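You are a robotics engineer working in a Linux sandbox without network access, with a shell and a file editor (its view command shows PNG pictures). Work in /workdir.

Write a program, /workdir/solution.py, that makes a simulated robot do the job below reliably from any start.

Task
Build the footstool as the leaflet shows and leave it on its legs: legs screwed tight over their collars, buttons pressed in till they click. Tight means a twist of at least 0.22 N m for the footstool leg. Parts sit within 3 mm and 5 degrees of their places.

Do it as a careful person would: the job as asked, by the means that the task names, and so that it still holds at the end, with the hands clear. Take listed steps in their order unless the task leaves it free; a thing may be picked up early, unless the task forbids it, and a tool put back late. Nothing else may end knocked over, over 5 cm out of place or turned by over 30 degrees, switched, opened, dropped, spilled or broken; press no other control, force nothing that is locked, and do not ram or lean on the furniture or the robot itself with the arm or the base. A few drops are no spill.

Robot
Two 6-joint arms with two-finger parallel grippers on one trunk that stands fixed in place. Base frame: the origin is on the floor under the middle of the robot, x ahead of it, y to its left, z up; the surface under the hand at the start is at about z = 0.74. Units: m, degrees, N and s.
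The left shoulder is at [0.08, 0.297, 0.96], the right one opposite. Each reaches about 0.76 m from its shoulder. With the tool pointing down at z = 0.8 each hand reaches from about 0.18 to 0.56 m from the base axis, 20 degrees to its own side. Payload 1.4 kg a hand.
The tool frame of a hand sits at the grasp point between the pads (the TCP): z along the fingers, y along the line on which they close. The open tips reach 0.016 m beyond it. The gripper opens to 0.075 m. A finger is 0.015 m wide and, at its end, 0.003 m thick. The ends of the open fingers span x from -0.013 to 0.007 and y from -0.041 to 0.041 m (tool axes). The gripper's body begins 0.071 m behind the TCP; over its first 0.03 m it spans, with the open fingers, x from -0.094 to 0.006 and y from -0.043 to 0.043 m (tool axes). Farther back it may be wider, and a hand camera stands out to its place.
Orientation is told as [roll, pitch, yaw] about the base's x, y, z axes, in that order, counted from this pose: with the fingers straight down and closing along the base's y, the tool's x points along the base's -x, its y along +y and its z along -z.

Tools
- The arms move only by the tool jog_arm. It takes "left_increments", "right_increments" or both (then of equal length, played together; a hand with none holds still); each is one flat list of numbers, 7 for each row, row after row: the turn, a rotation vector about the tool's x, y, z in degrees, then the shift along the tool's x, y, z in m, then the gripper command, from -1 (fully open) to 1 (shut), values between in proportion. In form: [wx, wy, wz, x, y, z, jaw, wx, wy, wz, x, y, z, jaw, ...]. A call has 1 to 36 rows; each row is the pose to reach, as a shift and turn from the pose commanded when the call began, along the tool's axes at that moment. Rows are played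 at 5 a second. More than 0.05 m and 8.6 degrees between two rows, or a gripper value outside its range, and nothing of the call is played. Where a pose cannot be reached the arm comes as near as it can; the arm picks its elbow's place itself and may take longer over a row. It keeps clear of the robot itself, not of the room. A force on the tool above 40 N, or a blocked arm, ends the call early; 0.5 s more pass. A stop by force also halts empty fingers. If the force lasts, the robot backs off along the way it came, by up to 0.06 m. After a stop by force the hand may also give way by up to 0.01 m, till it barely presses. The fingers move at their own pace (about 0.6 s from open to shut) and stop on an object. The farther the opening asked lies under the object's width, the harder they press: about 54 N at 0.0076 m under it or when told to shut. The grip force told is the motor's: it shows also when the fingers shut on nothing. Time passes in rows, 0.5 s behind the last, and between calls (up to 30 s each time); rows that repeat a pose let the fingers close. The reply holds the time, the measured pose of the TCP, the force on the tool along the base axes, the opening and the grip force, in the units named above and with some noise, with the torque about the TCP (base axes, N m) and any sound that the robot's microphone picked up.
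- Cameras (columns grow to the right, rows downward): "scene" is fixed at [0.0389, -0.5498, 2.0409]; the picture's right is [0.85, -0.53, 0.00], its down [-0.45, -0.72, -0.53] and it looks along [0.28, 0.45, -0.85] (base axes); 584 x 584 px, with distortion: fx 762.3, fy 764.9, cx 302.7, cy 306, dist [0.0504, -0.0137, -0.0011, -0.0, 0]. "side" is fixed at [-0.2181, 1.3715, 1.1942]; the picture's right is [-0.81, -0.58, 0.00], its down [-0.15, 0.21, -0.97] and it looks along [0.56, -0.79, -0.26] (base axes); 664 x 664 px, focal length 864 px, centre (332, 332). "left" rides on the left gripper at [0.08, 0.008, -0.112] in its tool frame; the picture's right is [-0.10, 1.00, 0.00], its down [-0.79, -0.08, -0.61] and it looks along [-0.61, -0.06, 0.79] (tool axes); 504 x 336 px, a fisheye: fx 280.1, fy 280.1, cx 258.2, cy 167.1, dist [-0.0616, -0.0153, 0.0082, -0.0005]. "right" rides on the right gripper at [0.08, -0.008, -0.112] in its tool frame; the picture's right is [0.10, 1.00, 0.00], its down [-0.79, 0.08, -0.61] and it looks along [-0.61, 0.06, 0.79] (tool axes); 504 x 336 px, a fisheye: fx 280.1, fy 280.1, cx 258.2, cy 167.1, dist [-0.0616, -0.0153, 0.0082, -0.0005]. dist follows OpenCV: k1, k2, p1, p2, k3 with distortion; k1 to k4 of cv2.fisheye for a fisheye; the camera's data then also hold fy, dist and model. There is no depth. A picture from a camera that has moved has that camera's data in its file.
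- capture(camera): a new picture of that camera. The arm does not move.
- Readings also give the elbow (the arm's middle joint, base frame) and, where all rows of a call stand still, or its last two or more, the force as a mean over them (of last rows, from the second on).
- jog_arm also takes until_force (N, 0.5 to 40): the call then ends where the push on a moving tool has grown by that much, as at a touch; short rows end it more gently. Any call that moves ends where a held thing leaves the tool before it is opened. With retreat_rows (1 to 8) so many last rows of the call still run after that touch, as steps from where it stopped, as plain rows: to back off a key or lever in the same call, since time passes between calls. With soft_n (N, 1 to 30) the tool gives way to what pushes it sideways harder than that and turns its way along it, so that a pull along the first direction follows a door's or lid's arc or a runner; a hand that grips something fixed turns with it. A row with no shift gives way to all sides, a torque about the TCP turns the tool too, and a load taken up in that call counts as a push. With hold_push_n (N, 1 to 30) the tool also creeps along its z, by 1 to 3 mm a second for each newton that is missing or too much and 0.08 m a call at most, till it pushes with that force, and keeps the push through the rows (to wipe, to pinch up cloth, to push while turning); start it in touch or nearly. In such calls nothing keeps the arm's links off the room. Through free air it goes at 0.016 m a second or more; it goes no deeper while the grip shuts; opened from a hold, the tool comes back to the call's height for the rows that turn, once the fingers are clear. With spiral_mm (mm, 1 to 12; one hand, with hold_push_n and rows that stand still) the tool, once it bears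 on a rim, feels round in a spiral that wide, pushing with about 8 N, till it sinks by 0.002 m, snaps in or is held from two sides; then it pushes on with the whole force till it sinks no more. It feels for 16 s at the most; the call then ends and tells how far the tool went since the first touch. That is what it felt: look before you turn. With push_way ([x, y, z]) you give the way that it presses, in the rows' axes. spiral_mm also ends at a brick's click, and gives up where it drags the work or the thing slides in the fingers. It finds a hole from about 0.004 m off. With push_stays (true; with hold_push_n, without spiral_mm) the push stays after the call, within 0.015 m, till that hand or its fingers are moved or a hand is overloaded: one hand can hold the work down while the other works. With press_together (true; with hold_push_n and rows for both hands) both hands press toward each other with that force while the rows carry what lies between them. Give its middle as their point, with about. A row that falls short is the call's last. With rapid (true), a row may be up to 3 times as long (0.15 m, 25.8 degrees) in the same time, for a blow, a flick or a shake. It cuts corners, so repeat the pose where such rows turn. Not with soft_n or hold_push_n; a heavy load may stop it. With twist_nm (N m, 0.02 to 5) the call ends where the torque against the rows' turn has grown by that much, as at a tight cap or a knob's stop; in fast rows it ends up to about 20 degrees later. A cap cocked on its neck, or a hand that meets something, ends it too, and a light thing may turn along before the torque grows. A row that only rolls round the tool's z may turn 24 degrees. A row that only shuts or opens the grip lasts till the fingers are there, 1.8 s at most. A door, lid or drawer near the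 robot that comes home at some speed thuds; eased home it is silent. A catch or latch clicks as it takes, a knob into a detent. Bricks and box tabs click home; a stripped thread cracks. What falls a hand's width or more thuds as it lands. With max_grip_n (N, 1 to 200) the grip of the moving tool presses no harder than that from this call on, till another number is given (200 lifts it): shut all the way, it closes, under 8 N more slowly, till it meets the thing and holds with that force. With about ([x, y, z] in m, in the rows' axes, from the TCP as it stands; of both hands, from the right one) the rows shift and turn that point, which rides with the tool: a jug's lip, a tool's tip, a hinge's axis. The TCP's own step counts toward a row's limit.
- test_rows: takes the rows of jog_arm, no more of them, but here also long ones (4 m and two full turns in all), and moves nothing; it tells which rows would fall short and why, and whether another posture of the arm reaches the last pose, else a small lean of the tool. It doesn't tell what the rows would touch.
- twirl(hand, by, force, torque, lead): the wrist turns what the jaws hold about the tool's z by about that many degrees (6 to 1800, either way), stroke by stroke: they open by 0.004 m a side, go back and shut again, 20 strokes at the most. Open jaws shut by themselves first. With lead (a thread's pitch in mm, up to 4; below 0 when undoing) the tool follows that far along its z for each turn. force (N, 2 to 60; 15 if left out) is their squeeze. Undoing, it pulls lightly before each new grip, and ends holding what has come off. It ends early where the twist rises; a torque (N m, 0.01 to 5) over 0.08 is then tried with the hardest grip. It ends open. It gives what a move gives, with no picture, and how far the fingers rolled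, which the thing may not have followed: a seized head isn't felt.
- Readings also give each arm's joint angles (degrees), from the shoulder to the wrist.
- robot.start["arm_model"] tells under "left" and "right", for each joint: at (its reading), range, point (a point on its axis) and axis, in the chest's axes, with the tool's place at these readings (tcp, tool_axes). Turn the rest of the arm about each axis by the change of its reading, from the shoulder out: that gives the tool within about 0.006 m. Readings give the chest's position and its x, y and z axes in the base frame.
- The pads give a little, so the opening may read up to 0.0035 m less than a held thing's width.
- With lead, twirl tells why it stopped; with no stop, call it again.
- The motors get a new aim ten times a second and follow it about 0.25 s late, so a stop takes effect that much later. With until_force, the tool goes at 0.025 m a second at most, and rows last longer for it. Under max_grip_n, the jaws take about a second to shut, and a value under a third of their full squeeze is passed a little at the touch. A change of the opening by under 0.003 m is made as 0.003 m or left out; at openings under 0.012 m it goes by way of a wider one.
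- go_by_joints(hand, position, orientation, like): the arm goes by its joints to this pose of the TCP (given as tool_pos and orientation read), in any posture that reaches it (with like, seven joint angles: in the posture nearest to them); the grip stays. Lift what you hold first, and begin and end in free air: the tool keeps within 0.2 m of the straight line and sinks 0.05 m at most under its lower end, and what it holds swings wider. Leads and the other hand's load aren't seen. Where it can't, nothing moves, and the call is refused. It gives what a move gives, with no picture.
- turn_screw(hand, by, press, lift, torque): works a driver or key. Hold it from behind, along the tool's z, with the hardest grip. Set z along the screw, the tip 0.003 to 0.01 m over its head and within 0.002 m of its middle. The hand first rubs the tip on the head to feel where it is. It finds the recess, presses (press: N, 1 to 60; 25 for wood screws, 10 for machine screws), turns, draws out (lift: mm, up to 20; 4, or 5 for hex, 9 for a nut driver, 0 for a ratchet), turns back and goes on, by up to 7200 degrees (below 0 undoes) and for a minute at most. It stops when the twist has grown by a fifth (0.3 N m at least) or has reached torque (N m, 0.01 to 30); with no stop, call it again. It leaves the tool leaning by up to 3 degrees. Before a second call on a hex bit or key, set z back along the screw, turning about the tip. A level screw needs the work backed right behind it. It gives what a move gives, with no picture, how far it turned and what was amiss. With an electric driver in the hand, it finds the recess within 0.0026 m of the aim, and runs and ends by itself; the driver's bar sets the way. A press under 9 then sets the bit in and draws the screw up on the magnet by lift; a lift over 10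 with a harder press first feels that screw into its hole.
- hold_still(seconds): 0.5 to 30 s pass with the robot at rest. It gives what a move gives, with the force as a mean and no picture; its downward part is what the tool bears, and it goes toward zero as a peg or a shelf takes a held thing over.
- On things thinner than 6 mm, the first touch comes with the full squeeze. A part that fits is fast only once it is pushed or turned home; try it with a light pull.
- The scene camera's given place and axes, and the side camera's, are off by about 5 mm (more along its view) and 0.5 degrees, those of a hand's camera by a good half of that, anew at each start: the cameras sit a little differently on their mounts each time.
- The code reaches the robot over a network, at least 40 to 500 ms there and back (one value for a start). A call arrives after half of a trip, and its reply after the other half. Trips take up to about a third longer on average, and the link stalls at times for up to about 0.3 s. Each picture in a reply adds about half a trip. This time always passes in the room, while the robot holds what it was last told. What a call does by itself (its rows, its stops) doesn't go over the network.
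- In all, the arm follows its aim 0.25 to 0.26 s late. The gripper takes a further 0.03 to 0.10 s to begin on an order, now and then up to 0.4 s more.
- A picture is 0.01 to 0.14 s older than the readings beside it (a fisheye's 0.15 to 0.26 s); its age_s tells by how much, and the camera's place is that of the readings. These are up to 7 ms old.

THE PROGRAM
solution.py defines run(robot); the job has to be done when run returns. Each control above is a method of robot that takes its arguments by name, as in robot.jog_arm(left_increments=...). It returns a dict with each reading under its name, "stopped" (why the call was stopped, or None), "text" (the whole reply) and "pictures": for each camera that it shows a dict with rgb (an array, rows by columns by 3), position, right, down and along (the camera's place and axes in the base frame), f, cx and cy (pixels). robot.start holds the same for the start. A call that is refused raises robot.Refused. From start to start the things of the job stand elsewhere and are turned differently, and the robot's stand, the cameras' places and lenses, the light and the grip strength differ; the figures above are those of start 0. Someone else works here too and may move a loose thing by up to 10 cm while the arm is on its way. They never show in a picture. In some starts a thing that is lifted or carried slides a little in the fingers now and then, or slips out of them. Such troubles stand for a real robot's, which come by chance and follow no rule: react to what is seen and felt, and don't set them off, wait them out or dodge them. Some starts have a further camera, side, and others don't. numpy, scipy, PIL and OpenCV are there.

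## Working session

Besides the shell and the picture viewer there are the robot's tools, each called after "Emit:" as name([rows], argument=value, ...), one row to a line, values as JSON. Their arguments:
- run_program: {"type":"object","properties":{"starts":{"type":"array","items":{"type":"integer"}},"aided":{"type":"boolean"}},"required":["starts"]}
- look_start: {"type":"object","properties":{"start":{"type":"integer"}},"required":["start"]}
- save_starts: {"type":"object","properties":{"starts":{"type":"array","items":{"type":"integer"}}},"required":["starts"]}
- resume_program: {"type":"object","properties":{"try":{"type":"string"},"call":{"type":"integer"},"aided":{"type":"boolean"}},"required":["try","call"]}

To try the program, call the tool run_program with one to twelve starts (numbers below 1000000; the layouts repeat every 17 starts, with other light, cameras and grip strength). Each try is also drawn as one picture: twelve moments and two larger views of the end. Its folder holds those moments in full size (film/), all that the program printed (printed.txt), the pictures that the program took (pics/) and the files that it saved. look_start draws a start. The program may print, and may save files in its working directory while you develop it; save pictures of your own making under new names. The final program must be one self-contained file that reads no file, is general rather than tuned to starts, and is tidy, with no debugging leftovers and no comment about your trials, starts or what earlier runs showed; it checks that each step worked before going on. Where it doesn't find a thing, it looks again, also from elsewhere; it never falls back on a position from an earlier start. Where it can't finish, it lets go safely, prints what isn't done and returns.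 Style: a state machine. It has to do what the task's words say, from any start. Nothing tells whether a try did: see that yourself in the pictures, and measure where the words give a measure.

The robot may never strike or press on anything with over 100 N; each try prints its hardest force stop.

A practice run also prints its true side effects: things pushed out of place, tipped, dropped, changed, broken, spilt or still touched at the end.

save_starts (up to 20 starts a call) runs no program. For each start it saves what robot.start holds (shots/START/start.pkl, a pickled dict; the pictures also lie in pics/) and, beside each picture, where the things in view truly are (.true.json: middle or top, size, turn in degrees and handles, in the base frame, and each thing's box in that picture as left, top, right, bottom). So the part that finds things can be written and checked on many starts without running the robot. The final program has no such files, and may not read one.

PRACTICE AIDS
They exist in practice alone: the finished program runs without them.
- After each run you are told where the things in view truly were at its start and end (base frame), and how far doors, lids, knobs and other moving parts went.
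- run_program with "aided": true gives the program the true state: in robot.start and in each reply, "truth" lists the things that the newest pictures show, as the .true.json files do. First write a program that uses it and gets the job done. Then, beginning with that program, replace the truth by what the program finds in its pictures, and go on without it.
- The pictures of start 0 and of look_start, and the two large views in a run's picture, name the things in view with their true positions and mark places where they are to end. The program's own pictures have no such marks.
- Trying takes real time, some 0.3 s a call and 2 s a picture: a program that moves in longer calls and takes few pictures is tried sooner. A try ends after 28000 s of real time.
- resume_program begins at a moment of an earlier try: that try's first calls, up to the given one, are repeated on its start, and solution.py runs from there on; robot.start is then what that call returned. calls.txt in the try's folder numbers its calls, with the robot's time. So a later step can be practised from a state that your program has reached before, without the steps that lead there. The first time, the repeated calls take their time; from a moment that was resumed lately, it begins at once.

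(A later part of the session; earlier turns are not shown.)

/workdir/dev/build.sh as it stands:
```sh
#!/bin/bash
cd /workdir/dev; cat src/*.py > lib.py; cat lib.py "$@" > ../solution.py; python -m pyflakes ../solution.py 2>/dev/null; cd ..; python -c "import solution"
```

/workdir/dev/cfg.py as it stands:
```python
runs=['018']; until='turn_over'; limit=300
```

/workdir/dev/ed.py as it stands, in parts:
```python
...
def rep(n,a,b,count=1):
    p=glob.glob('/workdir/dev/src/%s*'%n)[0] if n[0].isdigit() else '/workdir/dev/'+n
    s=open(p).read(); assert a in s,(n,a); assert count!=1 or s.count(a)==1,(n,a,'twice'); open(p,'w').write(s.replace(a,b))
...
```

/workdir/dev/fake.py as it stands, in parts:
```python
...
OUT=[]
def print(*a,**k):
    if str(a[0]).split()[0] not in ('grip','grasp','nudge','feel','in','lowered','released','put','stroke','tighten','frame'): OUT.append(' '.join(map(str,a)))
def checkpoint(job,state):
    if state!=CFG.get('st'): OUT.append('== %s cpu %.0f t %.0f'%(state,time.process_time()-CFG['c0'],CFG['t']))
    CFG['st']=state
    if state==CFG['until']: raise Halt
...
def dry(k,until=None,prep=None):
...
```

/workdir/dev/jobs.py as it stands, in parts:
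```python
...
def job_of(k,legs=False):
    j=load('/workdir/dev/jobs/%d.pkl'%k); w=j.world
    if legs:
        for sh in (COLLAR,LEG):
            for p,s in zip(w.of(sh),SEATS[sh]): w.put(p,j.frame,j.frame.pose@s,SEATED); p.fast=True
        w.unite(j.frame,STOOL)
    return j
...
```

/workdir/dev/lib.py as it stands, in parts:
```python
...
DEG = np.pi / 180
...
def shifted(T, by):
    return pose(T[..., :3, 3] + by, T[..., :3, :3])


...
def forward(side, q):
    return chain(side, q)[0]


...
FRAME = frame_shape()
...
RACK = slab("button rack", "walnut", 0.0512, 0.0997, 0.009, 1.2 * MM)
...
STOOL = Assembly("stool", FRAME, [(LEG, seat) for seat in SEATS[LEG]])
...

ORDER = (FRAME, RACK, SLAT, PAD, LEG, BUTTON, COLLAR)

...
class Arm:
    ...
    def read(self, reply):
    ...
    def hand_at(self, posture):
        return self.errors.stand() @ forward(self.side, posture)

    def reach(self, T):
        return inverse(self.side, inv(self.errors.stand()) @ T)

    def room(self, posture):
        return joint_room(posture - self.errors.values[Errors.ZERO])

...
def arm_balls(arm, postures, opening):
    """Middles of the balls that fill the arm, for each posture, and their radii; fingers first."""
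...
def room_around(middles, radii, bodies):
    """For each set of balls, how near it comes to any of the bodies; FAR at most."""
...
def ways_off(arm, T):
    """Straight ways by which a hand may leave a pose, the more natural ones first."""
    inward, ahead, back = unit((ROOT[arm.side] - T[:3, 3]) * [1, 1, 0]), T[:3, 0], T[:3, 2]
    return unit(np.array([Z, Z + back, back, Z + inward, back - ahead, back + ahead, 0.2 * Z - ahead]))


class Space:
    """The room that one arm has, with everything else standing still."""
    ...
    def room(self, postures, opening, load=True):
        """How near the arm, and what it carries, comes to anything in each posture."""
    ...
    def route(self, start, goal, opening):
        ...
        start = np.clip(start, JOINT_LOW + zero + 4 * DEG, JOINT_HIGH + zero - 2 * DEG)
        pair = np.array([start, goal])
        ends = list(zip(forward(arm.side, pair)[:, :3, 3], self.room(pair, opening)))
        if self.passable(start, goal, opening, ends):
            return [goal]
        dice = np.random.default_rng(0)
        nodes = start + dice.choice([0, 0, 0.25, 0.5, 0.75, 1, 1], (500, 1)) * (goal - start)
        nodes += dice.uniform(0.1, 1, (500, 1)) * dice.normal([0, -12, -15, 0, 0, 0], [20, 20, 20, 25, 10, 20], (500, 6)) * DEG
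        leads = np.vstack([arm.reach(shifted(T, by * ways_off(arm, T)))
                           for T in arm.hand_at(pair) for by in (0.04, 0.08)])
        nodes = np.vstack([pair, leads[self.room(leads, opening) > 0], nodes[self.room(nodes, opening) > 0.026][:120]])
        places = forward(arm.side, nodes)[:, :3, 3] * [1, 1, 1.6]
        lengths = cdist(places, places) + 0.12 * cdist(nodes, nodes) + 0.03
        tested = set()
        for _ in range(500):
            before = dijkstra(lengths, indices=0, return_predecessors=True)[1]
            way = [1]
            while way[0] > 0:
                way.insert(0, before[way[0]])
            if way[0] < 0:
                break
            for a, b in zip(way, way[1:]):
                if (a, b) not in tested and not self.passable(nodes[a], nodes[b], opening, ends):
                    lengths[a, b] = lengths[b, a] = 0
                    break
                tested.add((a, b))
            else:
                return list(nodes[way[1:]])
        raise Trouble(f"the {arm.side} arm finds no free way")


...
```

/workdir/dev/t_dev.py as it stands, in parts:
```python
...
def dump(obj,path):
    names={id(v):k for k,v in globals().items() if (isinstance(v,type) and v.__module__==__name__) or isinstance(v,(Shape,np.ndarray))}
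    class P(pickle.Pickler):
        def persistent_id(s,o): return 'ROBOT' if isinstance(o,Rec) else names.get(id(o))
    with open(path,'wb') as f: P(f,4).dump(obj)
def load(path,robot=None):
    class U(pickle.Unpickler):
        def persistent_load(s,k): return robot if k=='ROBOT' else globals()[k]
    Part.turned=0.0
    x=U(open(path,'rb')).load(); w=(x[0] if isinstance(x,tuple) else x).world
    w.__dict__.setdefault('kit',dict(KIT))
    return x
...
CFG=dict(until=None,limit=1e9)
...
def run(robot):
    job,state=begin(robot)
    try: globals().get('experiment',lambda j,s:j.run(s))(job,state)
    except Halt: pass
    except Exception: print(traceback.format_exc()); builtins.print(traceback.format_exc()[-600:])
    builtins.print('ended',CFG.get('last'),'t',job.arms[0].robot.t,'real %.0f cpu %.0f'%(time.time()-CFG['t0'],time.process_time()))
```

```bash
cd /workdir/dev; cat t_dev.py jobs.py fake.py ed.py m.py; nproc; free -g
```

```text
# ---- DEV helpers
import pickle, time, glob, builtins, traceback
np.set_printoptions(precision=2,suppress=True,linewidth=190)
U6=np.repeat([MM,DEG],3)
LOG=open('log.txt','w')
def print(*a,**k):
    builtins.print(*a,file=LOG,flush=True)
class Rec:
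    def __init__(s,r,n=0): s.r=r; s.n=n; s.start=r.start; s.Refused=r.Refused; s.truth=r.start.get('truth'); s.t=r.start.get('time',0)
    def __getattr__(s,n):
        def f(**k):
            s.n+=1
            x=getattr(s.r,n)(**k); s.truth=x.get('truth',s.truth); s.t=x.get('time',s.t); return x
        return f
def dump(obj,path):
    names={id(v):k for k,v in globals().items() if (isinstance(v,type) and v.__module__==__name__) or isinstance(v,(Shape,np.ndarray))}
    class P(pickle.Pickler):
        def persistent_id(s,o): return 'ROBOT' if isinstance(o,Rec) else names.get(id(o))
    with open(path,'wb') as f: P(f,4).dump(obj)
def load(path,robot=None):
    class U(pickle.Unpickler):
        def persistent_load(s,k): return robot if k=='ROBOT' else globals()[k]
    Part.turned=0.0
    x=U(open(path,'rb')).load(); w=(x[0] if isinstance(x,tuple) else x).world
    w.__dict__.setdefault('kit',dict(KIT))
    return x
class Halt(Exception): pass
CFG=dict(until=None,limit=1e9)
def checkpoint(job,state):
    r=job.arms[0].robot; r.hold_still(seconds=.5); v=job.__dict__.pop('view',None)
    dump((job,state),'state_%d_%.1f.pkl'%(r.n,r.t)); job.view=v
    print('=== %s call %d t %.0f cpu %.0f'%(state,r.n,r.t,time.process_time()))
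    CFG['last']=(state,r.n,r.t)
    if state==CFG['until'] or time.time()-CFG['t0']>CFG['limit']: raise Halt
def keep_view(job,a):
    v=job.view; s,c=v.smooth,v.colours; v.smooth=v.colours=None
    dump(job,'look%03d.pkl'%a.robot.n); v.smooth,v.colours=s,c
    return a.pose
def revive(path):
    job=load(path); v=job.view; v.smooth=cv2.GaussianBlur(np.float32(v.rgb),(0,0),0.7)
    v.colours=colour_maps(np.log(v.smooth+4),np.median(v.arm.greys[-12:],0)); return job
def log_view(job,a,before):
    v=job.view; n=a.robot.n
    print(' see',n,a.side[0],gap(before,a.pose)[:3]/MM,' '.join('%s%s:%.2f/%.0f'%('' if t.ok else '!',p.shape.name.split()[-1][:3],t.match,getattr(t,'surprise',-1)) for p,t in v.traces.items() if not t.ok or t.surprise>25 or p is a.held))
    z=2; im=cv2.resize(np.clip(v.rgb*min(2.2,200/np.percentile(v.rgb,97)),0,255).astype(np.uint8),None,fx=z,fy=z,interpolation=cv2.INTER_CUBIC)
    for p,t in v.traces.items():
        if len(t.points):
            for u in v.project(carry(p.pose,t.points)): cv2.circle(im,tuple(np.round(((u+.5)*z-.5)*16).astype(int)),10,(0,255,0) if t.ok else (255,0,0),-1,cv2.LINE_AA,4)
    cv2.imwrite('o%03d.jpg'%n,im[...,::-1],[cv2.IMWRITE_JPEG_QUALITY,90])
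def begin(robot):
    CFG['t0']=time.time(); exec(open('/workdir/dev/cfg.py').read(),CFG)
    if not robot.start.get('time'): return Job(Rec(robot)),'survey'
    F=[f for r in CFG['runs'] for f in glob.glob('/workdir/runs/%s*/state_*.pkl'%r)]
    F=[f for f in F if abs(float(f[:-4].split('_')[-1])-robot.start['time'])<3]
    def off(f): return abs(float(f[:-4].split('_')[-1])-robot.start['time'])*.001+sum(norm(np.subtract(a.reply[a.side+'_tool_pos'],robot.start[a.side+'_tool_pos'])) for a in load(f)[0].arms)
    f=min(F,key=off); builtins.print('resumed',f,'%.4f'%off(f))
    return load(f,Rec(robot,int(f.split('_')[-2])))
def run(robot):
    job,state=begin(robot)
    try: globals().get('experiment',lambda j,s:j.run(s))(job,state)
    except Halt: pass
    except Exception: print(traceback.format_exc()); builtins.print(traceback.format_exc()[-600:])
    builtins.print('ended',CFG.get('last'),'t',job.arms[0].robot.t,'real %.0f cpu %.0f'%(time.time()-CFG['t0'],time.process_time()))
# post-survey jobs of all 17 layouts
import sys,os; sys.path.insert(0,'/workdir/dev')
os.chdir('/tmp')
exec(open('/workdir/dev/lib.py').read()); exec(open('/workdir/dev/t_dev.py').read()); print=builtins.print
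def job_of(k,legs=False):
    j=load('/workdir/dev/jobs/%d.pkl'%k); w=j.world
    if legs:
        for sh in (COLLAR,LEG):
            for p,s in zip(w.of(sh),SEATS[sh]): w.put(p,j.frame,j.frame.pose@s,SEATED); p.fast=True
        w.unite(j.frame,STOOL)
    return j
def plan_view(j,extra=(),hands=(),z=330):
    im=np.full((int(.85*z),int(1.45*z),3),255,np.uint8)
    def px(P): return np.int32(np.c_[(.9-P[:,1])*z,(.88-P[:,0])*z])
    def body(sh,T,c,t=1):
        for s in sh.solids: cv2.polylines(im,[cv2.convexHull(px(carry(T,s.corners)))],True,c,t)
    cv2.polylines(im,[cv2.convexHull(px(j.world.table.corners))],True,(200,150,100))
    for sh,T in j.world.bodies()+j.world.fixtures: body(sh,T,(0,0,0) if sh not in (FRAME,LEG,COLLAR) else (170,170,170))
    for sh,T,c in extra: body(sh,T,c)
    for T,c in hands: cv2.arrowedLine(im,*map(tuple,px(carry(T,[.166*Z,0*Z]))),c,2,tipLength=.2); cv2.circle(im,tuple(px(carry(T,[[-.08,0,.112]]))[0]),3,c,-1)
    for r in ROOT.values(): cv2.circle(im,tuple(px(r[None])[0]),6,(0,0,0))
    return im
def sheet(ims,cols=4):
    ims=list(ims)
    while len(ims)%cols: ims.append(ims[0]*0)
    cv2.imwrite('/workdir/view/a.png',np.vstack([np.hstack(ims[i:i+cols]) for i in range(0,len(ims),cols)]))
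# kinematic dry run of the whole job
exec(open('/workdir/dev/jobs.py').read())
import types
OUT=[]
def print(*a,**k):
    if str(a[0]).split()[0] not in ('grip','grasp','nudge','feel','in','lowered','released','put','stroke','tighten','frame'): OUT.append(' '.join(map(str,a)))
def checkpoint(job,state):
    if state!=CFG.get('st'): OUT.append('== %s cpu %.0f t %.0f'%(state,time.process_time()-CFG['c0'],CFG['t']))
    CFG['st']=state
    if state==CFG['until']: raise Halt
def follow(s,postures,rest=2,jaw=None,burden=None,free=True,**o):
    if burden is not None: s.burden=burden
    for _ in range(3): s.q=s.q+postures[-1]-s.posture
    if jaw is not None: s.opening=s.jaw=np.ravel(jaw)[-1]
    s.reply['stopped']=None; CFG['t']+=.2*(len(postures)+rest)+.8
def grip(s,o,**k): s.jaw=o; s.opening=o or CFG['w']-1.5*MM; CFG['t']+=1.8
Arm.follow,Arm.grip=follow,grip
def look(s,arm,*w): s.view=types.SimpleNamespace(seen=set(s.world.parts),missed=set()); CFG['t']+=.5; return True
Scout.look=look
_pick=Handler.pick
def pick(s,m):
    CFG['w']=m.width
    if m.stop is not None: CFG['ex'].append((m.part.shape,m.stop,(0,0,255) if abs(m.stop[2,2])<.5 else (0,160,0) if m.stop[2,2]>0 else (255,0,255)))
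    if m.part.shape is PAD: CFG['h'].append((m.part.pose@m.grasp,(255,0,0))); CFG['ex'].append((PAD,m.part.pose,(255,0,0)))
    _pick(s,m)
Handler.pick=pick
def stroke(s): s.sweep(s.first); s.sweep(s.last); CFG['t']+=9.5*1500*DEG/(s.first-s.last); s.leg.fast=True
Screwing.stroke=stroke
def dry(k,until=None,prep=None):
    j=job_of(k); OUT.clear(); CFG.update(until=until,c0=time.process_time(),t=0,ex=[],h=[],st=None)
    for a in j.arms: a.robot=types.SimpleNamespace(Refused=KeyError)
    if prep: prep(j)
    j0=pickle.loads(pickle.dumps(0)) or job_of(k)
    try: j.run('clear_bench')
    except Halt: pass
    checkpoint(j,'end')
    return j,plan_view(j0,CFG['ex'],CFG['h'],z=260)
if __name__=='__main__':
    from multiprocessing import Pool
    def one(k):
        try: im=dry(k)[1]
        except Exception: OUT.append(traceback.format_exc()); im=plan_view(job_of(k),z=260)
        open('/tmp/dry%d.txt'%k,'w').write('\n'.join(OUT)+'\n'); return im
    ks=[int(a) for a in sys.argv[1:]] or range(17)
    with __import__('multiprocessing').get_context('fork').Pool(2) as p: sheet(p.map(one,ks,1),5)
import glob
def rep(n,a,b,count=1):
    p=glob.glob('/workdir/dev/src/%s*'%n)[0] if n[0].isdigit() else '/workdir/dev/'+n
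    s=open(p).read(); assert a in s,(n,a); assert count!=1 or s.count(a)==1,(n,a,'twice'); open(p,'w').write(s.replace(a,b))
def cut(n,a,b,new):
    p=glob.glob('/workdir/dev/src/%s*'%n)[0] if n[0].isdigit() else '/workdir/dev/'+n
    s=open(p).read(); i=s.index(a); j=s.index(b,i+1) if b else len(s); open(p,'w').write(s[:i]+new+s[j:])
import sys,cv2,numpy as np
# m.py dir cols scale n1 n2 ... (overlay numbers or file names)
d=sys.argv[1]; cols=int(sys.argv[2]); z=float(sys.argv[3])
ims=[cv2.imread(f'/workdir/runs/{d}/'+('o%03d.jpg'%int(n) if n.isdigit() else n)) for n in sys.argv[4:]]
h,w=ims[0].shape[:2]
ims=[cv2.resize(i,(int(w*z),int(h*z)),interpolation=cv2.INTER_AREA if z<1 else cv2.INTER_CUBIC) for i in ims]
while len(ims)%cols: ims.append(ims[0]*0)
cv2.imwrite('/workdir/view/a.png',np.vstack([np.hstack(ims[i:i+cols]) for i in range(0,len(ims),cols)]))
2
               total        used        free      shared  buff/cache   available
Mem:               3           0           3           0           0           3
Swap:              0           0           0
```

```bash
cd /workdir/dev; python - <<'E'
from ed import *
rep('fake.py',"for a in j.arms: a.robot=types.SimpleNamespace(Refused=KeyError)","for a in j.arms: a.robot=types.SimpleNamespace(Refused=KeyError); a.reply={}")
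rep('fake.py',"""    CFG['st']=state
""","""    if state!=CFG.get('st') and state in ('turn_over','slats','pad','buttons'):
        v=job.__dict__.pop('view',None); dump(job,'/workdir/dev/jobs/%d_%s.pkl'%(CFG['k'],state)); job.view=v
    CFG['st']=state
""")
rep('fake.py',"def dry(k,until=None,prep=None):\n    j=job_of(k);","def dry(k,until=None,prep=None,begin='clear_bench'):\n    CFG['k']=k; j=job_of(k) if begin=='clear_bench' else load('/workdir/dev/jobs/%d_%s.pkl'%(k,begin));")
rep('fake.py',"    j0=pickle.loads(pickle.dumps(0)) or job_of(k)\n    try: j.run('clear_bench')","    j0=job_of(k) if begin=='clear_bench' else load('/workdir/dev/jobs/%d_%s.pkl'%(k,begin))\n    try: j.run(begin)")
rep('fake.py',"im=dry(k)[1]","im=dry(k,os.environ.get('UNTIL'),None,os.environ.get('BEGIN','clear_bench'))[1]")
rep('fake.py',"    checkpoint(j,'end')","    CFG['until']=None; checkpoint(j,'end')")
rep('30',"ORDER = (FRAME, RACK,","ORDER = (FRAME, STOOL, RACK,")
E
./build.sh t_dev.py; time UNTIL=turn_over python fake.py; for k in $(seq 0 16); do echo "--- $k"; grep -v '^fetch\|^screw' /tmp/dry$k.txt | cut -c1-150; done
```

```text
--- 0
== clear_bench cpu 0 t 0
shift button at [0.507, 0.166, 0.758] left cost 0.5 pitch 28 [ 0.3  -0.14  0.76] -0
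clear_bench: 'left_grip_force'
shift button at [0.507, 0.166, 0.758] left cost 1.1 pitch 28 [ 0.3  -0.14  0.76] -0
clear_bench: 'left_grip_force'
shift button at [0.507, 0.166, 0.758] left cost 1.6 pitch 28 [ 0.3  -0.14  0.76] -0
clear_bench: 'left_grip_force'
shift button at [0.507, 0.166, 0.758] left cost 2.1 pitch 28 [ 0.3  -0.14  0.76] -0
clear_bench: 'left_grip_force'
shift button at [0.507, 0.166, 0.758] left cost 2.9 pitch 20 [ 0.3  -0.14  0.76] -0
clear_bench: 'left_grip_force'
shift button at [0.507, 0.166, 0.758] left cost 3.2 pitch 28 [ 0.3  -0.14  0.76] -0
clear_bench: 'left_grip_force'
shift button at [0.507, 0.166, 0.758] left cost 3.6 pitch 28 [ 0.3  -0.14  0.76] -0
clear_bench: 'left_grip_force'
shift button at [0.507, 0.166, 0.758] left cost 4.4 pitch 40 [ 0.3  -0.14  0.76] -0
clear_bench: 'left_grip_force'
shift button at [0.507, 0.166, 0.758] left cost 4.6 pitch 28 [ 0.3  -0.14  0.76] -0
clear_bench: 'left_grip_force'
== end cpu 1 t 116
--- 1
== clear_bench cpu 0 t 0
shift button at [0.316, 0.107, 0.758] left cost 0.1 pitch 0 [0.23 0.6  0.76] 0
clear_bench: 'left_grip_force'
shift button at [0.316, 0.107, 0.758] left cost 0.6 pitch 10 [0.23 0.6  0.76] 0
clear_bench: 'left_grip_force'
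shift button at [0.316, 0.107, 0.758] left cost 1.1 pitch 0 [0.23 0.6  0.76] 0
clear_bench: 'left_grip_force'
shift button at [0.316, 0.107, 0.758] left cost 1.7 pitch 10 [0.23 0.6  0.76] 0
clear_bench: 'left_grip_force'
shift button at [0.316, 0.107, 0.758] left cost 2.4 pitch 20 [0.23 0.6  0.76] 0
clear_bench: 'left_grip_force'
shift button at [0.316, 0.107, 0.758] left cost 2.7 pitch 10 [0.23 0.6  0.76] 0
clear_bench: 'left_grip_force'
shift button at [0.316, 0.107, 0.758] left cost 3.2 pitch 10 [0.23 0.6  0.76] 0
clear_bench: 'left_grip_force'
shift button at [0.316, 0.107, 0.758] left cost 4.2 pitch 10 [0.23 0.6  0.76] 0
clear_bench: 'left_grip_force'
shift button at [0.316, 0.107, 0.758] left cost 4.2 pitch 10 [0.23 0.6  0.76] 0
clear_bench: 'left_grip_force'
== end cpu 1 t 122
--- 2
== clear_bench cpu 0 t 0
shift button at [0.434, 0.141, 0.758] left cost 0.8 pitch 40 [ 0.32 -0.22  0.76] 0
clear_bench: 'left_grip_force'
shift button at [0.434, 0.141, 0.758] left cost 1.3 pitch 40 [ 0.32 -0.22  0.76] 0
clear_bench: 'left_grip_force'
shift button at [0.434, 0.141, 0.758] left cost 1.9 pitch 40 [ 0.32 -0.22  0.76] 0
clear_bench: 'left_grip_force'
shift button at [0.434, 0.141, 0.758] left cost 2.4 pitch 44 [ 0.32 -0.22  0.76] 0
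clear_bench: 'left_grip_force'
shift button at [0.434, 0.141, 0.758] left cost 3.0 pitch 48 [ 0.32 -0.22  0.76] 0
clear_bench: 'left_grip_force'
shift button at [0.434, 0.141, 0.758] left cost 3.6 pitch 40 [ 0.32 -0.22  0.76] 0
clear_bench: 'left_grip_force'
shift button at [0.434, 0.141, 0.758] left cost 4.0 pitch 35 [ 0.32 -0.22  0.76] 0
clear_bench: 'left_grip_force'
shift button at [0.434, 0.141, 0.758] left cost 4.5 pitch 48 [ 0.32 -0.22  0.76] 0
clear_bench: 'left_grip_force'
shift button at [0.434, 0.141, 0.758] left cost 5.0 pitch 40 [ 0.32 -0.22  0.76] 0
clear_bench: 'left_grip_force'
== end cpu 1 t 117
--- 3
== clear_bench cpu 0 t 0
shift button at [0.322, -0.116, 0.758] right cost 0.1 pitch 0 [ 0.32 -0.4   0.76] 0
clear_bench: 'right_grip_force'
shift button at [0.322, -0.116, 0.758] right cost 0.7 pitch 10 [ 0.32 -0.4   0.76] 0
clear_bench: 'right_grip_force'
shift button at [0.322, -0.116, 0.758] right cost 1.1 pitch 0 [ 0.32 -0.4   0.76] 0
clear_bench: 'right_grip_force'
shift button at [0.322, -0.116, 0.758] right cost 1.8 pitch 0 [ 0.32 -0.4   0.76] 0
clear_bench: 'right_grip_force'
shift button at [0.322, -0.116, 0.758] right cost 2.3 pitch 0 [ 0.32 -0.4   0.76] 0
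clear_bench: 'right_grip_force'
shift button at [0.322, -0.116, 0.758] right cost 2.7 pitch 0 [ 0.32 -0.4   0.76] 0
clear_bench: 'right_grip_force'
shift button at [0.322, -0.116, 0.758] right cost 3.3 pitch 10 [ 0.32 -0.4   0.76] 0
clear_bench: 'right_grip_force'
shift button at [0.322, -0.116, 0.758] right cost 3.9 pitch 0 [ 0.32 -0.4   0.76] 0
clear_bench: 'right_grip_force'
shift button at [0.322, -0.116, 0.758] right cost 4.1 pitch 0 [ 0.32 -0.4   0.76] 0
clear_bench: 'right_grip_force'
== end cpu 1 t 123
--- 4
== clear_bench cpu 0 t 0
shift button at [0.563, -0.078, 0.758] right cost 0.8 pitch 35 [ 0.59 -0.39  0.76] 0
clear_bench: 'right_grip_force'
shift button at [0.563, -0.078, 0.758] right cost 1.4 pitch 40 [ 0.59 -0.39  0.76] 0
clear_bench: 'right_grip_force'
shift button at [0.563, -0.078, 0.758] right cost 1.8 pitch 40 [ 0.59 -0.39  0.76] 0
clear_bench: 'right_grip_force'
shift button at [0.563, -0.078, 0.758] right cost 2.4 pitch 35 [ 0.59 -0.39  0.76] 0
clear_bench: 'right_grip_force'
shift button at [0.563, -0.078, 0.758] right cost 3.1 pitch 48 [ 0.59 -0.39  0.76] 0
clear_bench: 'right_grip_force'
shift button at [0.563, -0.078, 0.758] right cost 3.6 pitch 44 [ 0.59 -0.39  0.76] 0
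clear_bench: 'right_grip_force'
shift button at [0.563, -0.078, 0.758] right cost 3.9 pitch 44 [ 0.59 -0.39  0.76] 0
clear_bench: 'right_grip_force'
shift button at [0.563, -0.078, 0.758] right cost 4.4 pitch 40 [ 0.59 -0.39  0.76] 0
clear_bench: 'right_grip_force'
shift button at [0.563, -0.078, 0.758] right cost 5.1 pitch 52 [ 0.59 -0.39  0.76] 0
clear_bench: 'right_grip_force'
== end cpu 1 t 111
--- 5
== clear_bench cpu 0 t 0
shift button at [0.394, -0.023, 0.758] right cost 1.2 pitch 10 [ 0.56 -0.18  0.76] -0
clear_bench: 'right_grip_force'
shift button at [0.394, -0.023, 0.758] right cost 2.0 pitch 10 [ 0.56 -0.18  0.76] -0
clear_bench: 'right_grip_force'
shift button at [0.394, -0.023, 0.758] right cost 2.4 pitch 48 [ 0.56 -0.18  0.76] -0
clear_bench: 'right_grip_force'
shift button at [0.394, -0.023, 0.758] right cost 2.9 pitch 20 [ 0.56 -0.18  0.76] -0
clear_bench: 'right_grip_force'
shift button at [0.394, -0.023, 0.758] right cost 3.6 pitch 20 [ 0.56 -0.18  0.76] -0
clear_bench: 'right_grip_force'
shift button at [0.394, -0.023, 0.758] right cost 4.3 pitch 10 [ 0.56 -0.18  0.76] -0
clear_bench: 'right_grip_force'
shift button at [0.394, -0.023, 0.758] right cost 5.0 pitch 30 [ 0.56 -0.18  0.76] -0
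clear_bench: 'right_grip_force'
shift button at [0.394, -0.023, 0.758] right cost 5.6 pitch 40 [ 0.56 -0.18  0.76] -0
clear_bench: 'right_grip_force'
shift button at [0.394, -0.023, 0.758] right cost 5.8 pitch 10 [ 0.56 -0.18  0.76] -0
clear_bench: 'right_grip_force'
== end cpu 1 t 128
--- 6
== clear_bench cpu 0 t 0
shift button at [0.591, -0.091, 0.758] right cost 0.7 pitch 35 [ 0.47 -0.32  0.76] 0
clear_bench: 'right_grip_force'
shift button at [0.591, -0.091, 0.758] right cost 1.4 pitch 44 [ 0.47 -0.32  0.76] 0
clear_bench: 'right_grip_force'
shift button at [0.591, -0.091, 0.758] right cost 1.8 pitch 40 [ 0.47 -0.32  0.76] 0
clear_bench: 'right_grip_force'
shift button at [0.591, -0.091, 0.758] right cost 2.3 pitch 35 [ 0.47 -0.32  0.76] 0
clear_bench: 'right_grip_force'
shift button at [0.591, -0.091, 0.758] right cost 3.0 pitch 48 [ 0.47 -0.32  0.76] 0
clear_bench: 'right_grip_force'
shift button at [0.591, -0.091, 0.758] right cost 3.5 pitch 44 [ 0.47 -0.32  0.76] 0
clear_bench: 'right_grip_force'
shift button at [0.591, -0.091, 0.758] right cost 3.9 pitch 44 [ 0.47 -0.32  0.76] 0
clear_bench: 'right_grip_force'
shift button at [0.591, -0.091, 0.758] right cost 4.4 pitch 40 [ 0.47 -0.32  0.76] 0
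clear_bench: 'right_grip_force'
shift button at [0.591, -0.091, 0.758] right cost 5.2 pitch 40 [ 0.47 -0.32  0.76] 0
clear_bench: 'right_grip_force'
== end cpu 2 t 113
--- 7
== clear_bench cpu 0 t 0
shift button at [0.24, 0.228, 0.758] left cost 0.6 pitch 20 [0.29 0.74 0.76] -0
clear_bench: 'left_grip_force'
shift button at [0.24, 0.228, 0.758] left cost 1.3 pitch 10 [0.29 0.74 0.76] -0
clear_bench: 'left_grip_force'
shift button at [0.24, 0.228, 0.758] left cost 1.7 pitch 10 [0.29 0.74 0.76] -0
clear_bench: 'left_grip_force'
shift button at [0.24, 0.228, 0.758] left cost 2.5 pitch 0 [0.29 0.74 0.76] -0
clear_bench: 'left_grip_force'
shift button at [0.24, 0.228, 0.758] left cost 2.8 pitch 10 [0.29 0.74 0.76] -0
clear_bench: 'left_grip_force'
shift button at [0.24, 0.228, 0.758] left cost 3.5 pitch 20 [0.29 0.74 0.76] -0
clear_bench: 'left_grip_force'
shift button at [0.24, 0.228, 0.758] left cost 3.9 pitch 20 [0.29 0.74 0.76] -0
clear_bench: 'left_grip_force'
shift button at [0.24, 0.228, 0.758] left cost 4.8 pitch 20 [0.29 0.74 0.76] -0
clear_bench: 'left_grip_force'
shift button at [0.24, 0.228, 0.758] left cost 5.0 pitch 20 [0.29 0.74 0.76] -0
clear_bench: 'left_grip_force'
== end cpu 1 t 123
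--- 8
== clear_bench cpu 0 t 0
shift button at [0.519, -0.07, 0.758] right cost 0.5 pitch 28 [ 0.41 -0.43  0.76] 0
clear_bench: 'right_grip_force'
shift button at [0.519, -0.07, 0.758] right cost 1.1 pitch 28 [ 0.41 -0.43  0.76] 0
clear_bench: 'right_grip_force'
shift button at [0.519, -0.07, 0.758] right cost 1.7 pitch 40 [ 0.41 -0.43  0.76] 0
clear_bench: 'right_grip_force'
shift button at [0.519, -0.07, 0.758] right cost 2.2 pitch 35 [ 0.41 -0.43  0.76] 0
clear_bench: 'right_grip_force'
shift button at [0.519, -0.07, 0.758] right cost 2.7 pitch 20 [ 0.41 -0.43  0.76] 0
clear_bench: 'right_grip_force'
shift button at [0.519, -0.07, 0.758] right cost 3.4 pitch 44 [ 0.41 -0.43  0.76] 0
clear_bench: 'right_grip_force'
shift button at [0.519, -0.07, 0.758] right cost 3.7 pitch 28 [ 0.41 -0.43  0.76] 0
clear_bench: 'right_grip_force'
shift button at [0.519, -0.07, 0.758] right cost 4.2 pitch 28 [ 0.41 -0.43  0.76] 0
clear_bench: 'right_grip_force'
shift button at [0.519, -0.07, 0.758] right cost 4.6 pitch 20 [ 0.41 -0.43  0.76] 0
clear_bench: 'right_grip_force'
== end cpu 1 t 116
--- 9
== clear_bench cpu 0 t 0
shift button at [0.404, 0.048, 0.758] left cost 0.5 pitch 0 [0.28 0.72 0.76] 0
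clear_bench: 'left_grip_force'
shift button at [0.404, 0.048, 0.758] left cost 1.1 pitch 0 [0.28 0.72 0.76] 0
clear_bench: 'left_grip_force'
shift button at [0.404, 0.048, 0.758] left cost 1.6 pitch 40 [0.28 0.72 0.76] 0
clear_bench: 'left_grip_force'
shift button at [0.404, 0.048, 0.758] left cost 2.6 pitch 35 [0.28 0.72 0.76] 0
clear_bench: 'left_grip_force'
shift button at [0.404, 0.048, 0.758] left cost 2.7 pitch 10 [0.28 0.72 0.76] 0
clear_bench: 'left_grip_force'
shift button at [0.404, 0.048, 0.758] left cost 3.4 pitch 40 [0.28 0.72 0.76] 0
clear_bench: 'left_grip_force'
shift button at [0.404, 0.048, 0.758] left cost 4.0 pitch 35 [0.28 0.72 0.76] 0
clear_bench: 'left_grip_force'
shift button at [0.404, 0.048, 0.758] left cost 4.3 pitch 40 [0.28 0.72 0.76] 0
clear_bench: 'left_grip_force'
shift button at [0.404, 0.048, 0.758] left cost 5.0 pitch 48 [0.28 0.72 0.76] 0
clear_bench: 'left_grip_force'
== end cpu 1 t 123
--- 10
== clear_bench cpu 0 t 0
shift button at [0.502, 0.058, 0.758] left cost 0.4 pitch 28 [0.28 0.63 0.76] 0
clear_bench: 'left_grip_force'
shift button at [0.502, 0.058, 0.758] left cost 1.1 pitch 28 [0.28 0.63 0.76] 0
clear_bench: 'left_grip_force'
shift button at [0.502, 0.058, 0.758] left cost 1.5 pitch 28 [0.28 0.63 0.76] 0
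clear_bench: 'left_grip_force'
shift button at [0.502, 0.058, 0.758] left cost 2.1 pitch 28 [0.28 0.63 0.76] 0
clear_bench: 'left_grip_force'
shift button at [0.502, 0.058, 0.758] left cost 2.8 pitch 20 [0.28 0.63 0.76] 0
clear_bench: 'left_grip_force'
shift button at [0.502, 0.058, 0.758] left cost 3.2 pitch 28 [0.28 0.63 0.76] 0
clear_bench: 'left_grip_force'
shift button at [0.502, 0.058, 0.758] left cost 3.7 pitch 35 [0.28 0.63 0.76] 0
clear_bench: 'left_grip_force'
shift button at [0.502, 0.058, 0.758] left cost 4.4 pitch 40 [0.28 0.63 0.76] 0
clear_bench: 'left_grip_force'
shift button at [0.502, 0.058, 0.758] left cost 4.5 pitch 28 [0.28 0.63 0.76] 0
clear_bench: 'left_grip_force'
== end cpu 1 t 116
--- 11
== clear_bench cpu 0 t 0
shift button at [0.503, 0.176, 0.758] left cost 0.7 pitch 35 [0.53 0.61 0.76] -0
clear_bench: 'left_grip_force'
shift button at [0.503, 0.176, 0.758] left cost 1.3 pitch 44 [0.53 0.61 0.76] -0
clear_bench: 'left_grip_force'
shift button at [0.503, 0.176, 0.758] left cost 1.8 pitch 35 [0.53 0.61 0.76] -0
clear_bench: 'left_grip_force'
shift button at [0.503, 0.176, 0.758] left cost 2.4 pitch 40 [0.53 0.61 0.76] -0
clear_bench: 'left_grip_force'
shift button at [0.503, 0.176, 0.758] left cost 3.0 pitch 48 [0.53 0.61 0.76] -0
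clear_bench: 'left_grip_force'
shift button at [0.503, 0.176, 0.758] left cost 3.5 pitch 35 [0.53 0.61 0.76] -0
clear_bench: 'left_grip_force'
shift button at [0.503, 0.176, 0.758] left cost 3.9 pitch 35 [0.53 0.61 0.76] -0
clear_bench: 'left_grip_force'
shift button at [0.503, 0.176, 0.758] left cost 4.4 pitch 48 [0.53 0.61 0.76] -0
clear_bench: 'left_grip_force'
shift button at [0.503, 0.176, 0.758] left cost 5.0 pitch 28 [0.53 0.61 0.76] -0
clear_bench: 'left_grip_force'
== end cpu 1 t 114
--- 12
== clear_bench cpu 0 t 0
shift button at [0.511, 0.022, 0.759] right cost 1.6 pitch 56 [ 0.43 -0.33  0.76] -0
clear_bench: 'right_grip_force'
shift button at [0.511, 0.022, 0.759] right cost 2.4 pitch 56 [ 0.43 -0.33  0.76] -0
clear_bench: 'right_grip_force'
shift button at [0.511, 0.022, 0.759] right cost 3.5 pitch 52 [ 0.43 -0.33  0.76] -0
clear_bench: 'right_grip_force'
shift button at [0.511, 0.022, 0.759] right cost 3.5 pitch 56 [ 0.43 -0.33  0.76] -0
clear_bench: 'right_grip_force'
shift button at [0.511, 0.022, 0.759] right cost 4.3 pitch 56 [ 0.43 -0.33  0.76] -0
clear_bench: 'right_grip_force'
shift button at [0.511, 0.022, 0.759] right cost 4.8 pitch 52 [ 0.43 -0.33  0.76] -0
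clear_bench: 'right_grip_force'
shift button at [0.511, 0.022, 0.759] right cost 5.8 pitch 48 [ 0.43 -0.33  0.76] -0
clear_bench: 'right_grip_force'
shift button at [0.511, 0.022, 0.759] right cost 6.2 pitch 56 [ 0.43 -0.33  0.76] -0
clear_bench: 'right_grip_force'
shift button at [0.511, 0.022, 0.759] right cost 8.0 pitch 48 [ 0.43 -0.33  0.76] -0
clear_bench: 'right_grip_force'
== end cpu 1 t 110
--- 13
== clear_bench cpu 0 t 0
shift button at [0.359, -0.053, 0.758] right cost 0.2 pitch 0 [ 0.37 -0.39  0.76] -0
clear_bench: 'right_grip_force'
shift button at [0.359, -0.053, 0.758] right cost 0.7 pitch 0 [ 0.37 -0.39  0.76] -0
clear_bench: 'right_grip_force'
shift button at [0.359, -0.053, 0.758] right cost 1.2 pitch 0 [ 0.37 -0.39  0.76] -0
clear_bench: 'right_grip_force'
shift button at [0.359, -0.053, 0.758] right cost 1.8 pitch 20 [ 0.37 -0.39  0.76] -0
clear_bench: 'right_grip_force'
shift button at [0.359, -0.053, 0.758] right cost 2.4 pitch 0 [ 0.37 -0.39  0.76] -0
clear_bench: 'right_grip_force'
shift button at [0.359, -0.053, 0.758] right cost 2.8 pitch 0 [ 0.37 -0.39  0.76] -0
clear_bench: 'right_grip_force'
shift button at [0.359, -0.053, 0.758] right cost 3.3 pitch 10 [ 0.37 -0.39  0.76] -0
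clear_bench: 'right_grip_force'
shift button at [0.359, -0.053, 0.758] right cost 4.0 pitch 10 [ 0.37 -0.39  0.76] -0
clear_bench: 'right_grip_force'
shift button at [0.359, -0.053, 0.758] right cost 4.5 pitch 10 [ 0.37 -0.39  0.76] -0
clear_bench: 'right_grip_force'
== end cpu 1 t 115
--- 14
== clear_bench cpu 0 t 0
shift button at [0.378, -0.052, 0.758] right cost 0.4 pitch 20 [ 0.53 -0.38  0.76] -0
clear_bench: 'right_grip_force'
shift button at [0.378, -0.052, 0.758] right cost 0.9 pitch 28 [ 0.53 -0.38  0.76] -0
clear_bench: 'right_grip_force'
shift button at [0.378, -0.052, 0.758] right cost 1.5 pitch 0 [ 0.53 -0.38  0.76] -0
clear_bench: 'right_grip_force'
shift button at [0.378, -0.052, 0.758] right cost 2.0 pitch 20 [ 0.53 -0.38  0.76] -0
clear_bench: 'right_grip_force'
shift button at [0.378, -0.052, 0.758] right cost 2.4 pitch 20 [ 0.53 -0.38  0.76] -0
clear_bench: 'right_grip_force'
shift button at [0.378, -0.052, 0.758] right cost 3.1 pitch 0 [ 0.53 -0.38  0.76] -0
clear_bench: 'right_grip_force'
shift button at [0.378, -0.052, 0.758] right cost 3.5 pitch 28 [ 0.53 -0.38  0.76] -0
clear_bench: 'right_grip_force'
shift button at [0.378, -0.052, 0.758] right cost 4.1 pitch 28 [ 0.53 -0.38  0.76] -0
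clear_bench: 'right_grip_force'
shift button at [0.378, -0.052, 0.758] right cost 4.4 pitch 20 [ 0.53 -0.38  0.76] -0
clear_bench: 'right_grip_force'
== end cpu 1 t 116
--- 15
== clear_bench cpu 0 t 0
shift button at [0.586, -0.054, 0.758] right cost 1.1 pitch 28 [ 0.62 -0.3   0.76] 0
clear_bench: 'right_grip_force'
shift button at [0.586, -0.054, 0.758] right cost 2.1 pitch 28 [ 0.62 -0.3   0.76] 0
clear_bench: 'right_grip_force'
shift button at [0.586, -0.054, 0.758] right cost 3.0 pitch 35 [ 0.62 -0.3   0.76] 0
clear_bench: 'right_grip_force'
shift button at [0.586, -0.054, 0.758] right cost 3.4 pitch 48 [ 0.62 -0.3   0.76] 0
clear_bench: 'right_grip_force'
shift button at [0.586, -0.054, 0.758] right cost 4.1 pitch 44 [ 0.62 -0.3   0.76] 0
clear_bench: 'right_grip_force'
shift button at [0.586, -0.054, 0.758] right cost 5.2 pitch 44 [ 0.62 -0.3   0.76] 0
clear_bench: 'right_grip_force'
shift button at [0.586, -0.054, 0.758] right cost 5.6 pitch 28 [ 0.62 -0.3   0.76] 0
clear_bench: 'right_grip_force'
shift button at [0.586, -0.054, 0.758] right cost 4.8 pitch 28 [ 0.62 -0.3   0.76] 0
clear_bench: 'right_grip_force'
shift button at [0.586, -0.054, 0.758] right cost 6.2 pitch 28 [ 0.62 -0.3   0.76] 0
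clear_bench: 'right_grip_force'
== end cpu 3 t 118
--- 16
== clear_bench cpu 0 t 0
shift button at [0.58, 0.028, 0.758] left cost 1.4 pitch 44 [0.59 0.57 0.76] 0
clear_bench: 'left_grip_force'
shift button at [0.58, 0.028, 0.758] left cost 2.2 pitch 44 [0.59 0.57 0.76] 0
clear_bench: 'left_grip_force'
shift button at [0.58, 0.028, 0.758] left cost 2.8 pitch 40 [0.59 0.57 0.76] 0
clear_bench: 'left_grip_force'
shift button at [0.58, 0.028, 0.758] left cost 4.7 pitch 40 [0.59 0.57 0.76] 0
clear_bench: 'left_grip_force'
shift button at [0.58, 0.028, 0.758] left cost 5.2 pitch 44 [0.59 0.57 0.76] 0
clear_bench: 'left_grip_force'
shift button at [0.58, 0.028, 0.758] left cost 4.5 pitch 40 [0.59 0.57 0.76] 0
clear_bench: 'left_grip_force'
shift button at [0.58, 0.028, 0.758] left cost 5.9 pitch 40 [0.59 0.57 0.76] 0
clear_bench: 'left_grip_force'
shift button at [0.58, 0.028, 0.758] left cost 5.2 pitch 44 [0.59 0.57 0.76] 0
clear_bench: 'left_grip_force'
shift button at [0.58, 0.028, 0.758] left cost 6.3 pitch 48 [0.59 0.57 0.76] 0
clear_bench: 'left_grip_force'
== end cpu 0 t 108
real	0m9.832s
user	0m17.795s
sys	0m0.167s
```

```bash
cd /workdir/dev; python - <<'E'
from ed import *
rep('fake.py',"Refused=KeyError); a.reply={}","Refused=FloatingPointError); a.reply={a.side+'_grip_force':0}")
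E
time UNTIL=turn_over python fake.py; for k in $(seq 0 16); do echo "--- $k b$(grep -c 'shift button' /tmp/dry$k.txt) s$(grep -c 'shift slat' /tmp/dry$k.txt) relay $(grep '^fetch' /tmp/dry$k.txt | grep -vc False) pitches $(grep '^screw' /tmp/dry$k.txt | awk '{printf "%s%d ",substr($2,1,1),$3}') $(grep '== turn' /tmp/dry$k.txt)"; grep -v '^fetch\|^screw\|^==\|shift button\|shift slat' /tmp/dry$k.txt | cut -c1-120 | head -4; done
```

```text
--- 0 b3 s2 relay 3 pitches l-10 l-10 l10 l10  == turn_over cpu 10 t 811
shift frame at [0.455, 0.345, 0.753] left cost 0.6 pitch 180 [0.42 0.31 0.75] 90
collars: the left arm finds no free way
--- 1 b1 s1 relay 9 pitches  
shift frame at [0.472, 0.217, 0.752] left cost 0.6 pitch 180 [0.42 0.23 0.75] 82
collars: the right arm finds no free way
collars: the right arm finds no free way
collars: the right arm finds no free way
--- 2 b2 s2 relay 2 pitches l-10 l-10 l10 l10  == turn_over cpu 9 t 778
shift frame at [0.502, 0.332, 0.752] left cost 0.7 pitch 180 [0.42 0.31 0.75] 90
--- 3 b2 s2 relay 2 pitches r-10 l-10 r0 l10  == turn_over cpu 9 t 750
--- 4 b1 s2 relay 4 pitches l-10 l-10 l10 l10  == turn_over cpu 15 t 815
clear_bench: the right arm finds no free way
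clear_bench: the right arm finds no free way
shift frame at [0.416, 0.107, 0.752] left cost 0.6 pitch 180 [0.39 0.16 0.75] 68
--- 5 b2 s1 relay 3 pitches l-26 l-10 l10 l10  == turn_over cpu 6 t 800
shift frame at [0.447, 0.148, 0.752] left cost 1.2 pitch 180 [0.42 0.19 0.75] 68
--- 6 b2 s2 relay 1 pitches r-26 l-18 r0 l10  == turn_over cpu 22 t 759
clear_bench: the right arm finds no free way
--- 7 b4 s2 relay 3 pitches l-18 l-18 l10 l10  == turn_over cpu 10 t 894
shift frame at [0.464, 0.226, 0.753] left cost 0.6 pitch 180 [0.42 0.23 0.75] 82
--- 8 b3 s2 relay 9 pitches  
shift frame at [0.515, 0.117, 0.753] left cost 1.7 pitch 180 [0.42 0.14 0.75] 82
collars: the right arm finds no free way
collars: the right arm finds no free way
collars: the right arm finds no free way
--- 9 b1 s2 relay 2 pitches l-10 l0 l10 l10  == turn_over cpu 13 t 700
--- 10 b1 s2 relay 6 pitches l-10 l-10 l10 l10  == turn_over cpu 8 t 878
shift frame at [0.519, 0.21, 0.753] left cost 1.2 pitch 160 [0.42 0.23 0.75] 82
--- 11 b3 s0 relay 2 pitches l-58 l-10 l10 l10  == turn_over cpu 14 t 792
clear_bench: the left arm finds no free way
shift frame at [0.35, 0.227, 0.753] left cost 0.7 pitch 180 [0.42 0.26 0.75] 82
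--- 12 b1 s2 relay 3 pitches l-10 l0 l10 l10  == turn_over cpu 10 t 775
shift frame at [0.498, 0.231, 0.753] left cost 1.2 pitch 170 [0.39 0.19 0.75] 75
--- 13 b1 s1 relay 3 pitches l-26 r-10 l10 l10  == turn_over cpu 11 t 798
shift frame at [0.392, 0.122, 0.753] left cost 1.0 pitch 180 [0.39 0.14 0.75] 60
--- 14 b2 s1 relay 7 pitches  
shift frame at [0.537, 0.109, 0.752] left cost 1.4 pitch 180 [0.42 0.19 0.75] 82
collars: the right arm finds no free way
collars: the right arm finds no free way
collars: the right arm finds no free way
--- 15 b1 s2 relay 3 pitches r-58 l-58 l-10 l-10  == turn_over cpu 12 t 917
collars: the right arm finds no free way
--- 16 b1 s2 relay 3 pitches l-10 l-10 l10 l10  == turn_over cpu 7 t 790
shift frame at [0.481, 0.226, 0.752] left cost 0.8 pitch 170 [0.42 0.31 0.75] 90
real	1m57.943s
user	3m50.911s
sys	0m1.044s
```

```bash
cd /workdir/dev; cat > tmp.py <<'E'
__name__='x'
exec(open('/workdir/dev/fake.py').read())
_route=Space.route
def route(s,a,b,o):
    try: return _route(s,a,b,o)
    except Trouble:
        pair=np.array([a,b]); builtins.print(s.arm.side,'held',s.arm.held,a/DEG,b/DEG,s.room(pair,o),forward(s.arm.side,pair)[:,:3,3].ravel(),o)
        for sh,T in s.bodies:
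            m,r=arm_balls(s.arm,pair,o); d=room_around(m,r,[(sh,T)])
            if d.min()<.02: builtins.print('  ',sh.name,T[:3,3],d*1000)
        raise Halt
Space.route=route
for k in (0,1,4,6,8,11,14,15):
    dry(k,'turn_over'); builtins.print(k,OUT[-2])
E
python tmp.py
```

```text
left held collar at [0.682, 0.078, 0.779] [-17.49  69.21 -34.86 -84.63  -9.79  -7.82] [  61.99   51.74    0.19 -103.75   -0.93   -2.05] [0.02 0.03] [0.68 0.08 0.78 0.34 0.82 0.78] 0.0405
   platform [0. 0. 0.] [17.06 34.18]
   obstacle [0. 0. 0.] [17.29 60.  ]
0 fetch collar at [0.682, 0.078, 0.744] left cost 4.3 pitch 52 [0.34 0.82 0.74]
right held None [ 58.91  43.09  -3.55 -67.05  -2.48  -5.94] [  0.55  44.74  -2.38 -51.84 -17.29 -59.01] [0.02 0.01] [ 0.32  0.13  0.81  0.51 -0.31  0.78] 0.056
   leg [ 0.5  -0.24  0.81] [60.  11.2]
1 fetch collar at [0.508, -0.315, 0.744] right cost 1.9 pitch 20 [0.28 0.05 0.74]
right held button at [0.563, -0.078, 0.793] [ 22.1   51.08 -11.05 -73.55   4.68   6.36] [-11.28  49.67  -7.39 -75.59   6.     9.55] [0.04 0.04] [ 0.56 -0.09  0.79  0.59 -0.4   0.79] 0.024499999999999997
4 shift button at [0.563, -0.078, 0.758] right cost 0.8 pitch 35 [ 0.59 -0.39  0.76] 0
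right held button at [0.591, -0.091, 0.793] [ 22.09  53.52 -18.64 -69.48  -3.8   -5.99] [  0.22  24.86  33.68 -92.26  -8.49 -12.68] [0.03 0.04] [ 0.59 -0.09  0.8   0.47 -0.31  0.8 ] 0.024499999999999997
6 shift button at [0.591, -0.091, 0.758] right cost 0.7 pitch 35 [ 0.47 -0.32  0.76] 0
right held None [ 44.15  44.68  -8.51 -35.71   0.49 -81.65] [  3.3   78.99 -56.8  -65.26  31.67  28.7 ] [0.02 0.  ] [ 0.34  0.03  0.81  0.71 -0.19  0.78] 0.056
   leg [ 0.6  -0.35  0.81] [60.   4.8]
   leg [ 0.62 -0.16  0.81] [60.    7.75]
   button [ 0.63 -0.26  0.76] [60.   18.47]
   platform [0. 0. 0.] [42.83  6.91]
8 fetch collar at [0.701, -0.189, 0.744] right cost 9.7 pitch 52 [ 0.38 -0.06  0.74]
left held button at [0.503, 0.176, 0.793] [-15.39  34.11  17.39 -85.58   0.21   0.28] [ 33.37  54.82 -19.72 -69.43  -1.38  -3.2 ] [0.05 0.03] [0.51 0.18 0.8  0.54 0.61 0.8 ] 0.024499999999999997
11 shift button at [0.503, 0.176, 0.758] left cost 0.7 pitch 35 [0.53 0.61 0.76] -0
right held None [ 49.43  49.77 -17.72 -31.47   0.85 -86.94] [-12.51  57.55 -18.89 -77.63  -1.7   -1.85] [0.02 0.03] [ 0.32  0.08  0.81  0.63 -0.43  0.78] 0.056
14 fetch collar at [0.642, -0.43, 0.744] right cost 2.6 pitch 40 [ 0.37 -0.03  0.74]
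right held collar at [0.538, -0.288, 0.779] [  2.21  38.67  10.12 -75.69  -0.49  -2.19] [ 44.15  44.23  -8.47 -63.47   3.24   4.03] [0.03 0.02] [ 0.52 -0.28  0.79  0.42  0.06  0.82] 0.0405
15 fetch collar at [0.538, -0.288, 0.744] right cost 0.5 pitch 28 False
```

```bash
cd /workdir/dev; python - <<'E'
from ed import *
rep('50',"""        leads = np.vstack([arm.reach(shifted(T, by * ways_off(arm, T)))
                           for T in arm.hand_at(pair) for by in (0.04, 0.08)])
""","""        leads = np.vstack([arm.reach(shifted(T, by * ways_off(arm, T))) for T in arm.hand_at(pair) for by in (0.04, 0.08)]
                          + [pair - np.eye(6)[1] * raised * DEG for raised in (12, 24, 40)])
""")
rep('50',"""                    lengths[a, b] = lengths[b, a] = 0
                    break
""","""                    lengths[a, b] = lengths[b, a] = np.inf
                    lengths[[node for node in (a, b) if node > 1]] += 0.05
                    break
""")
E
./build.sh t_dev.py; python tmp.py
```

```text
0 == turn_over cpu 8 t 797
1 == turn_over cpu 8 t 758
4 == turn_over cpu 9 t 813
6 == turn_over cpu 10 t 758
right held None [ 44.15  44.68  -8.51 -35.71   0.49 -81.65] [  3.3   78.99 -56.8  -65.26  31.67  28.7 ] [0.02 0.  ] [ 0.34  0.03  0.81  0.71 -0.19  0.78] 0.056
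   leg [ 0.6  -0.35  0.81] [60.   4.8]
   leg [ 0.62 -0.16  0.81] [60.    7.75]
   button [ 0.63 -0.26  0.76] [60.   18.47]
   platform [0. 0. 0.] [42.83  6.91]
8 fetch collar at [0.701, -0.189, 0.744] right cost 9.7 pitch 52 [ 0.38 -0.06  0.74]
11 == turn_over cpu 14 t 770
14 == turn_over cpu 8 t 808
15 == turn_over cpu 9 t 880
```

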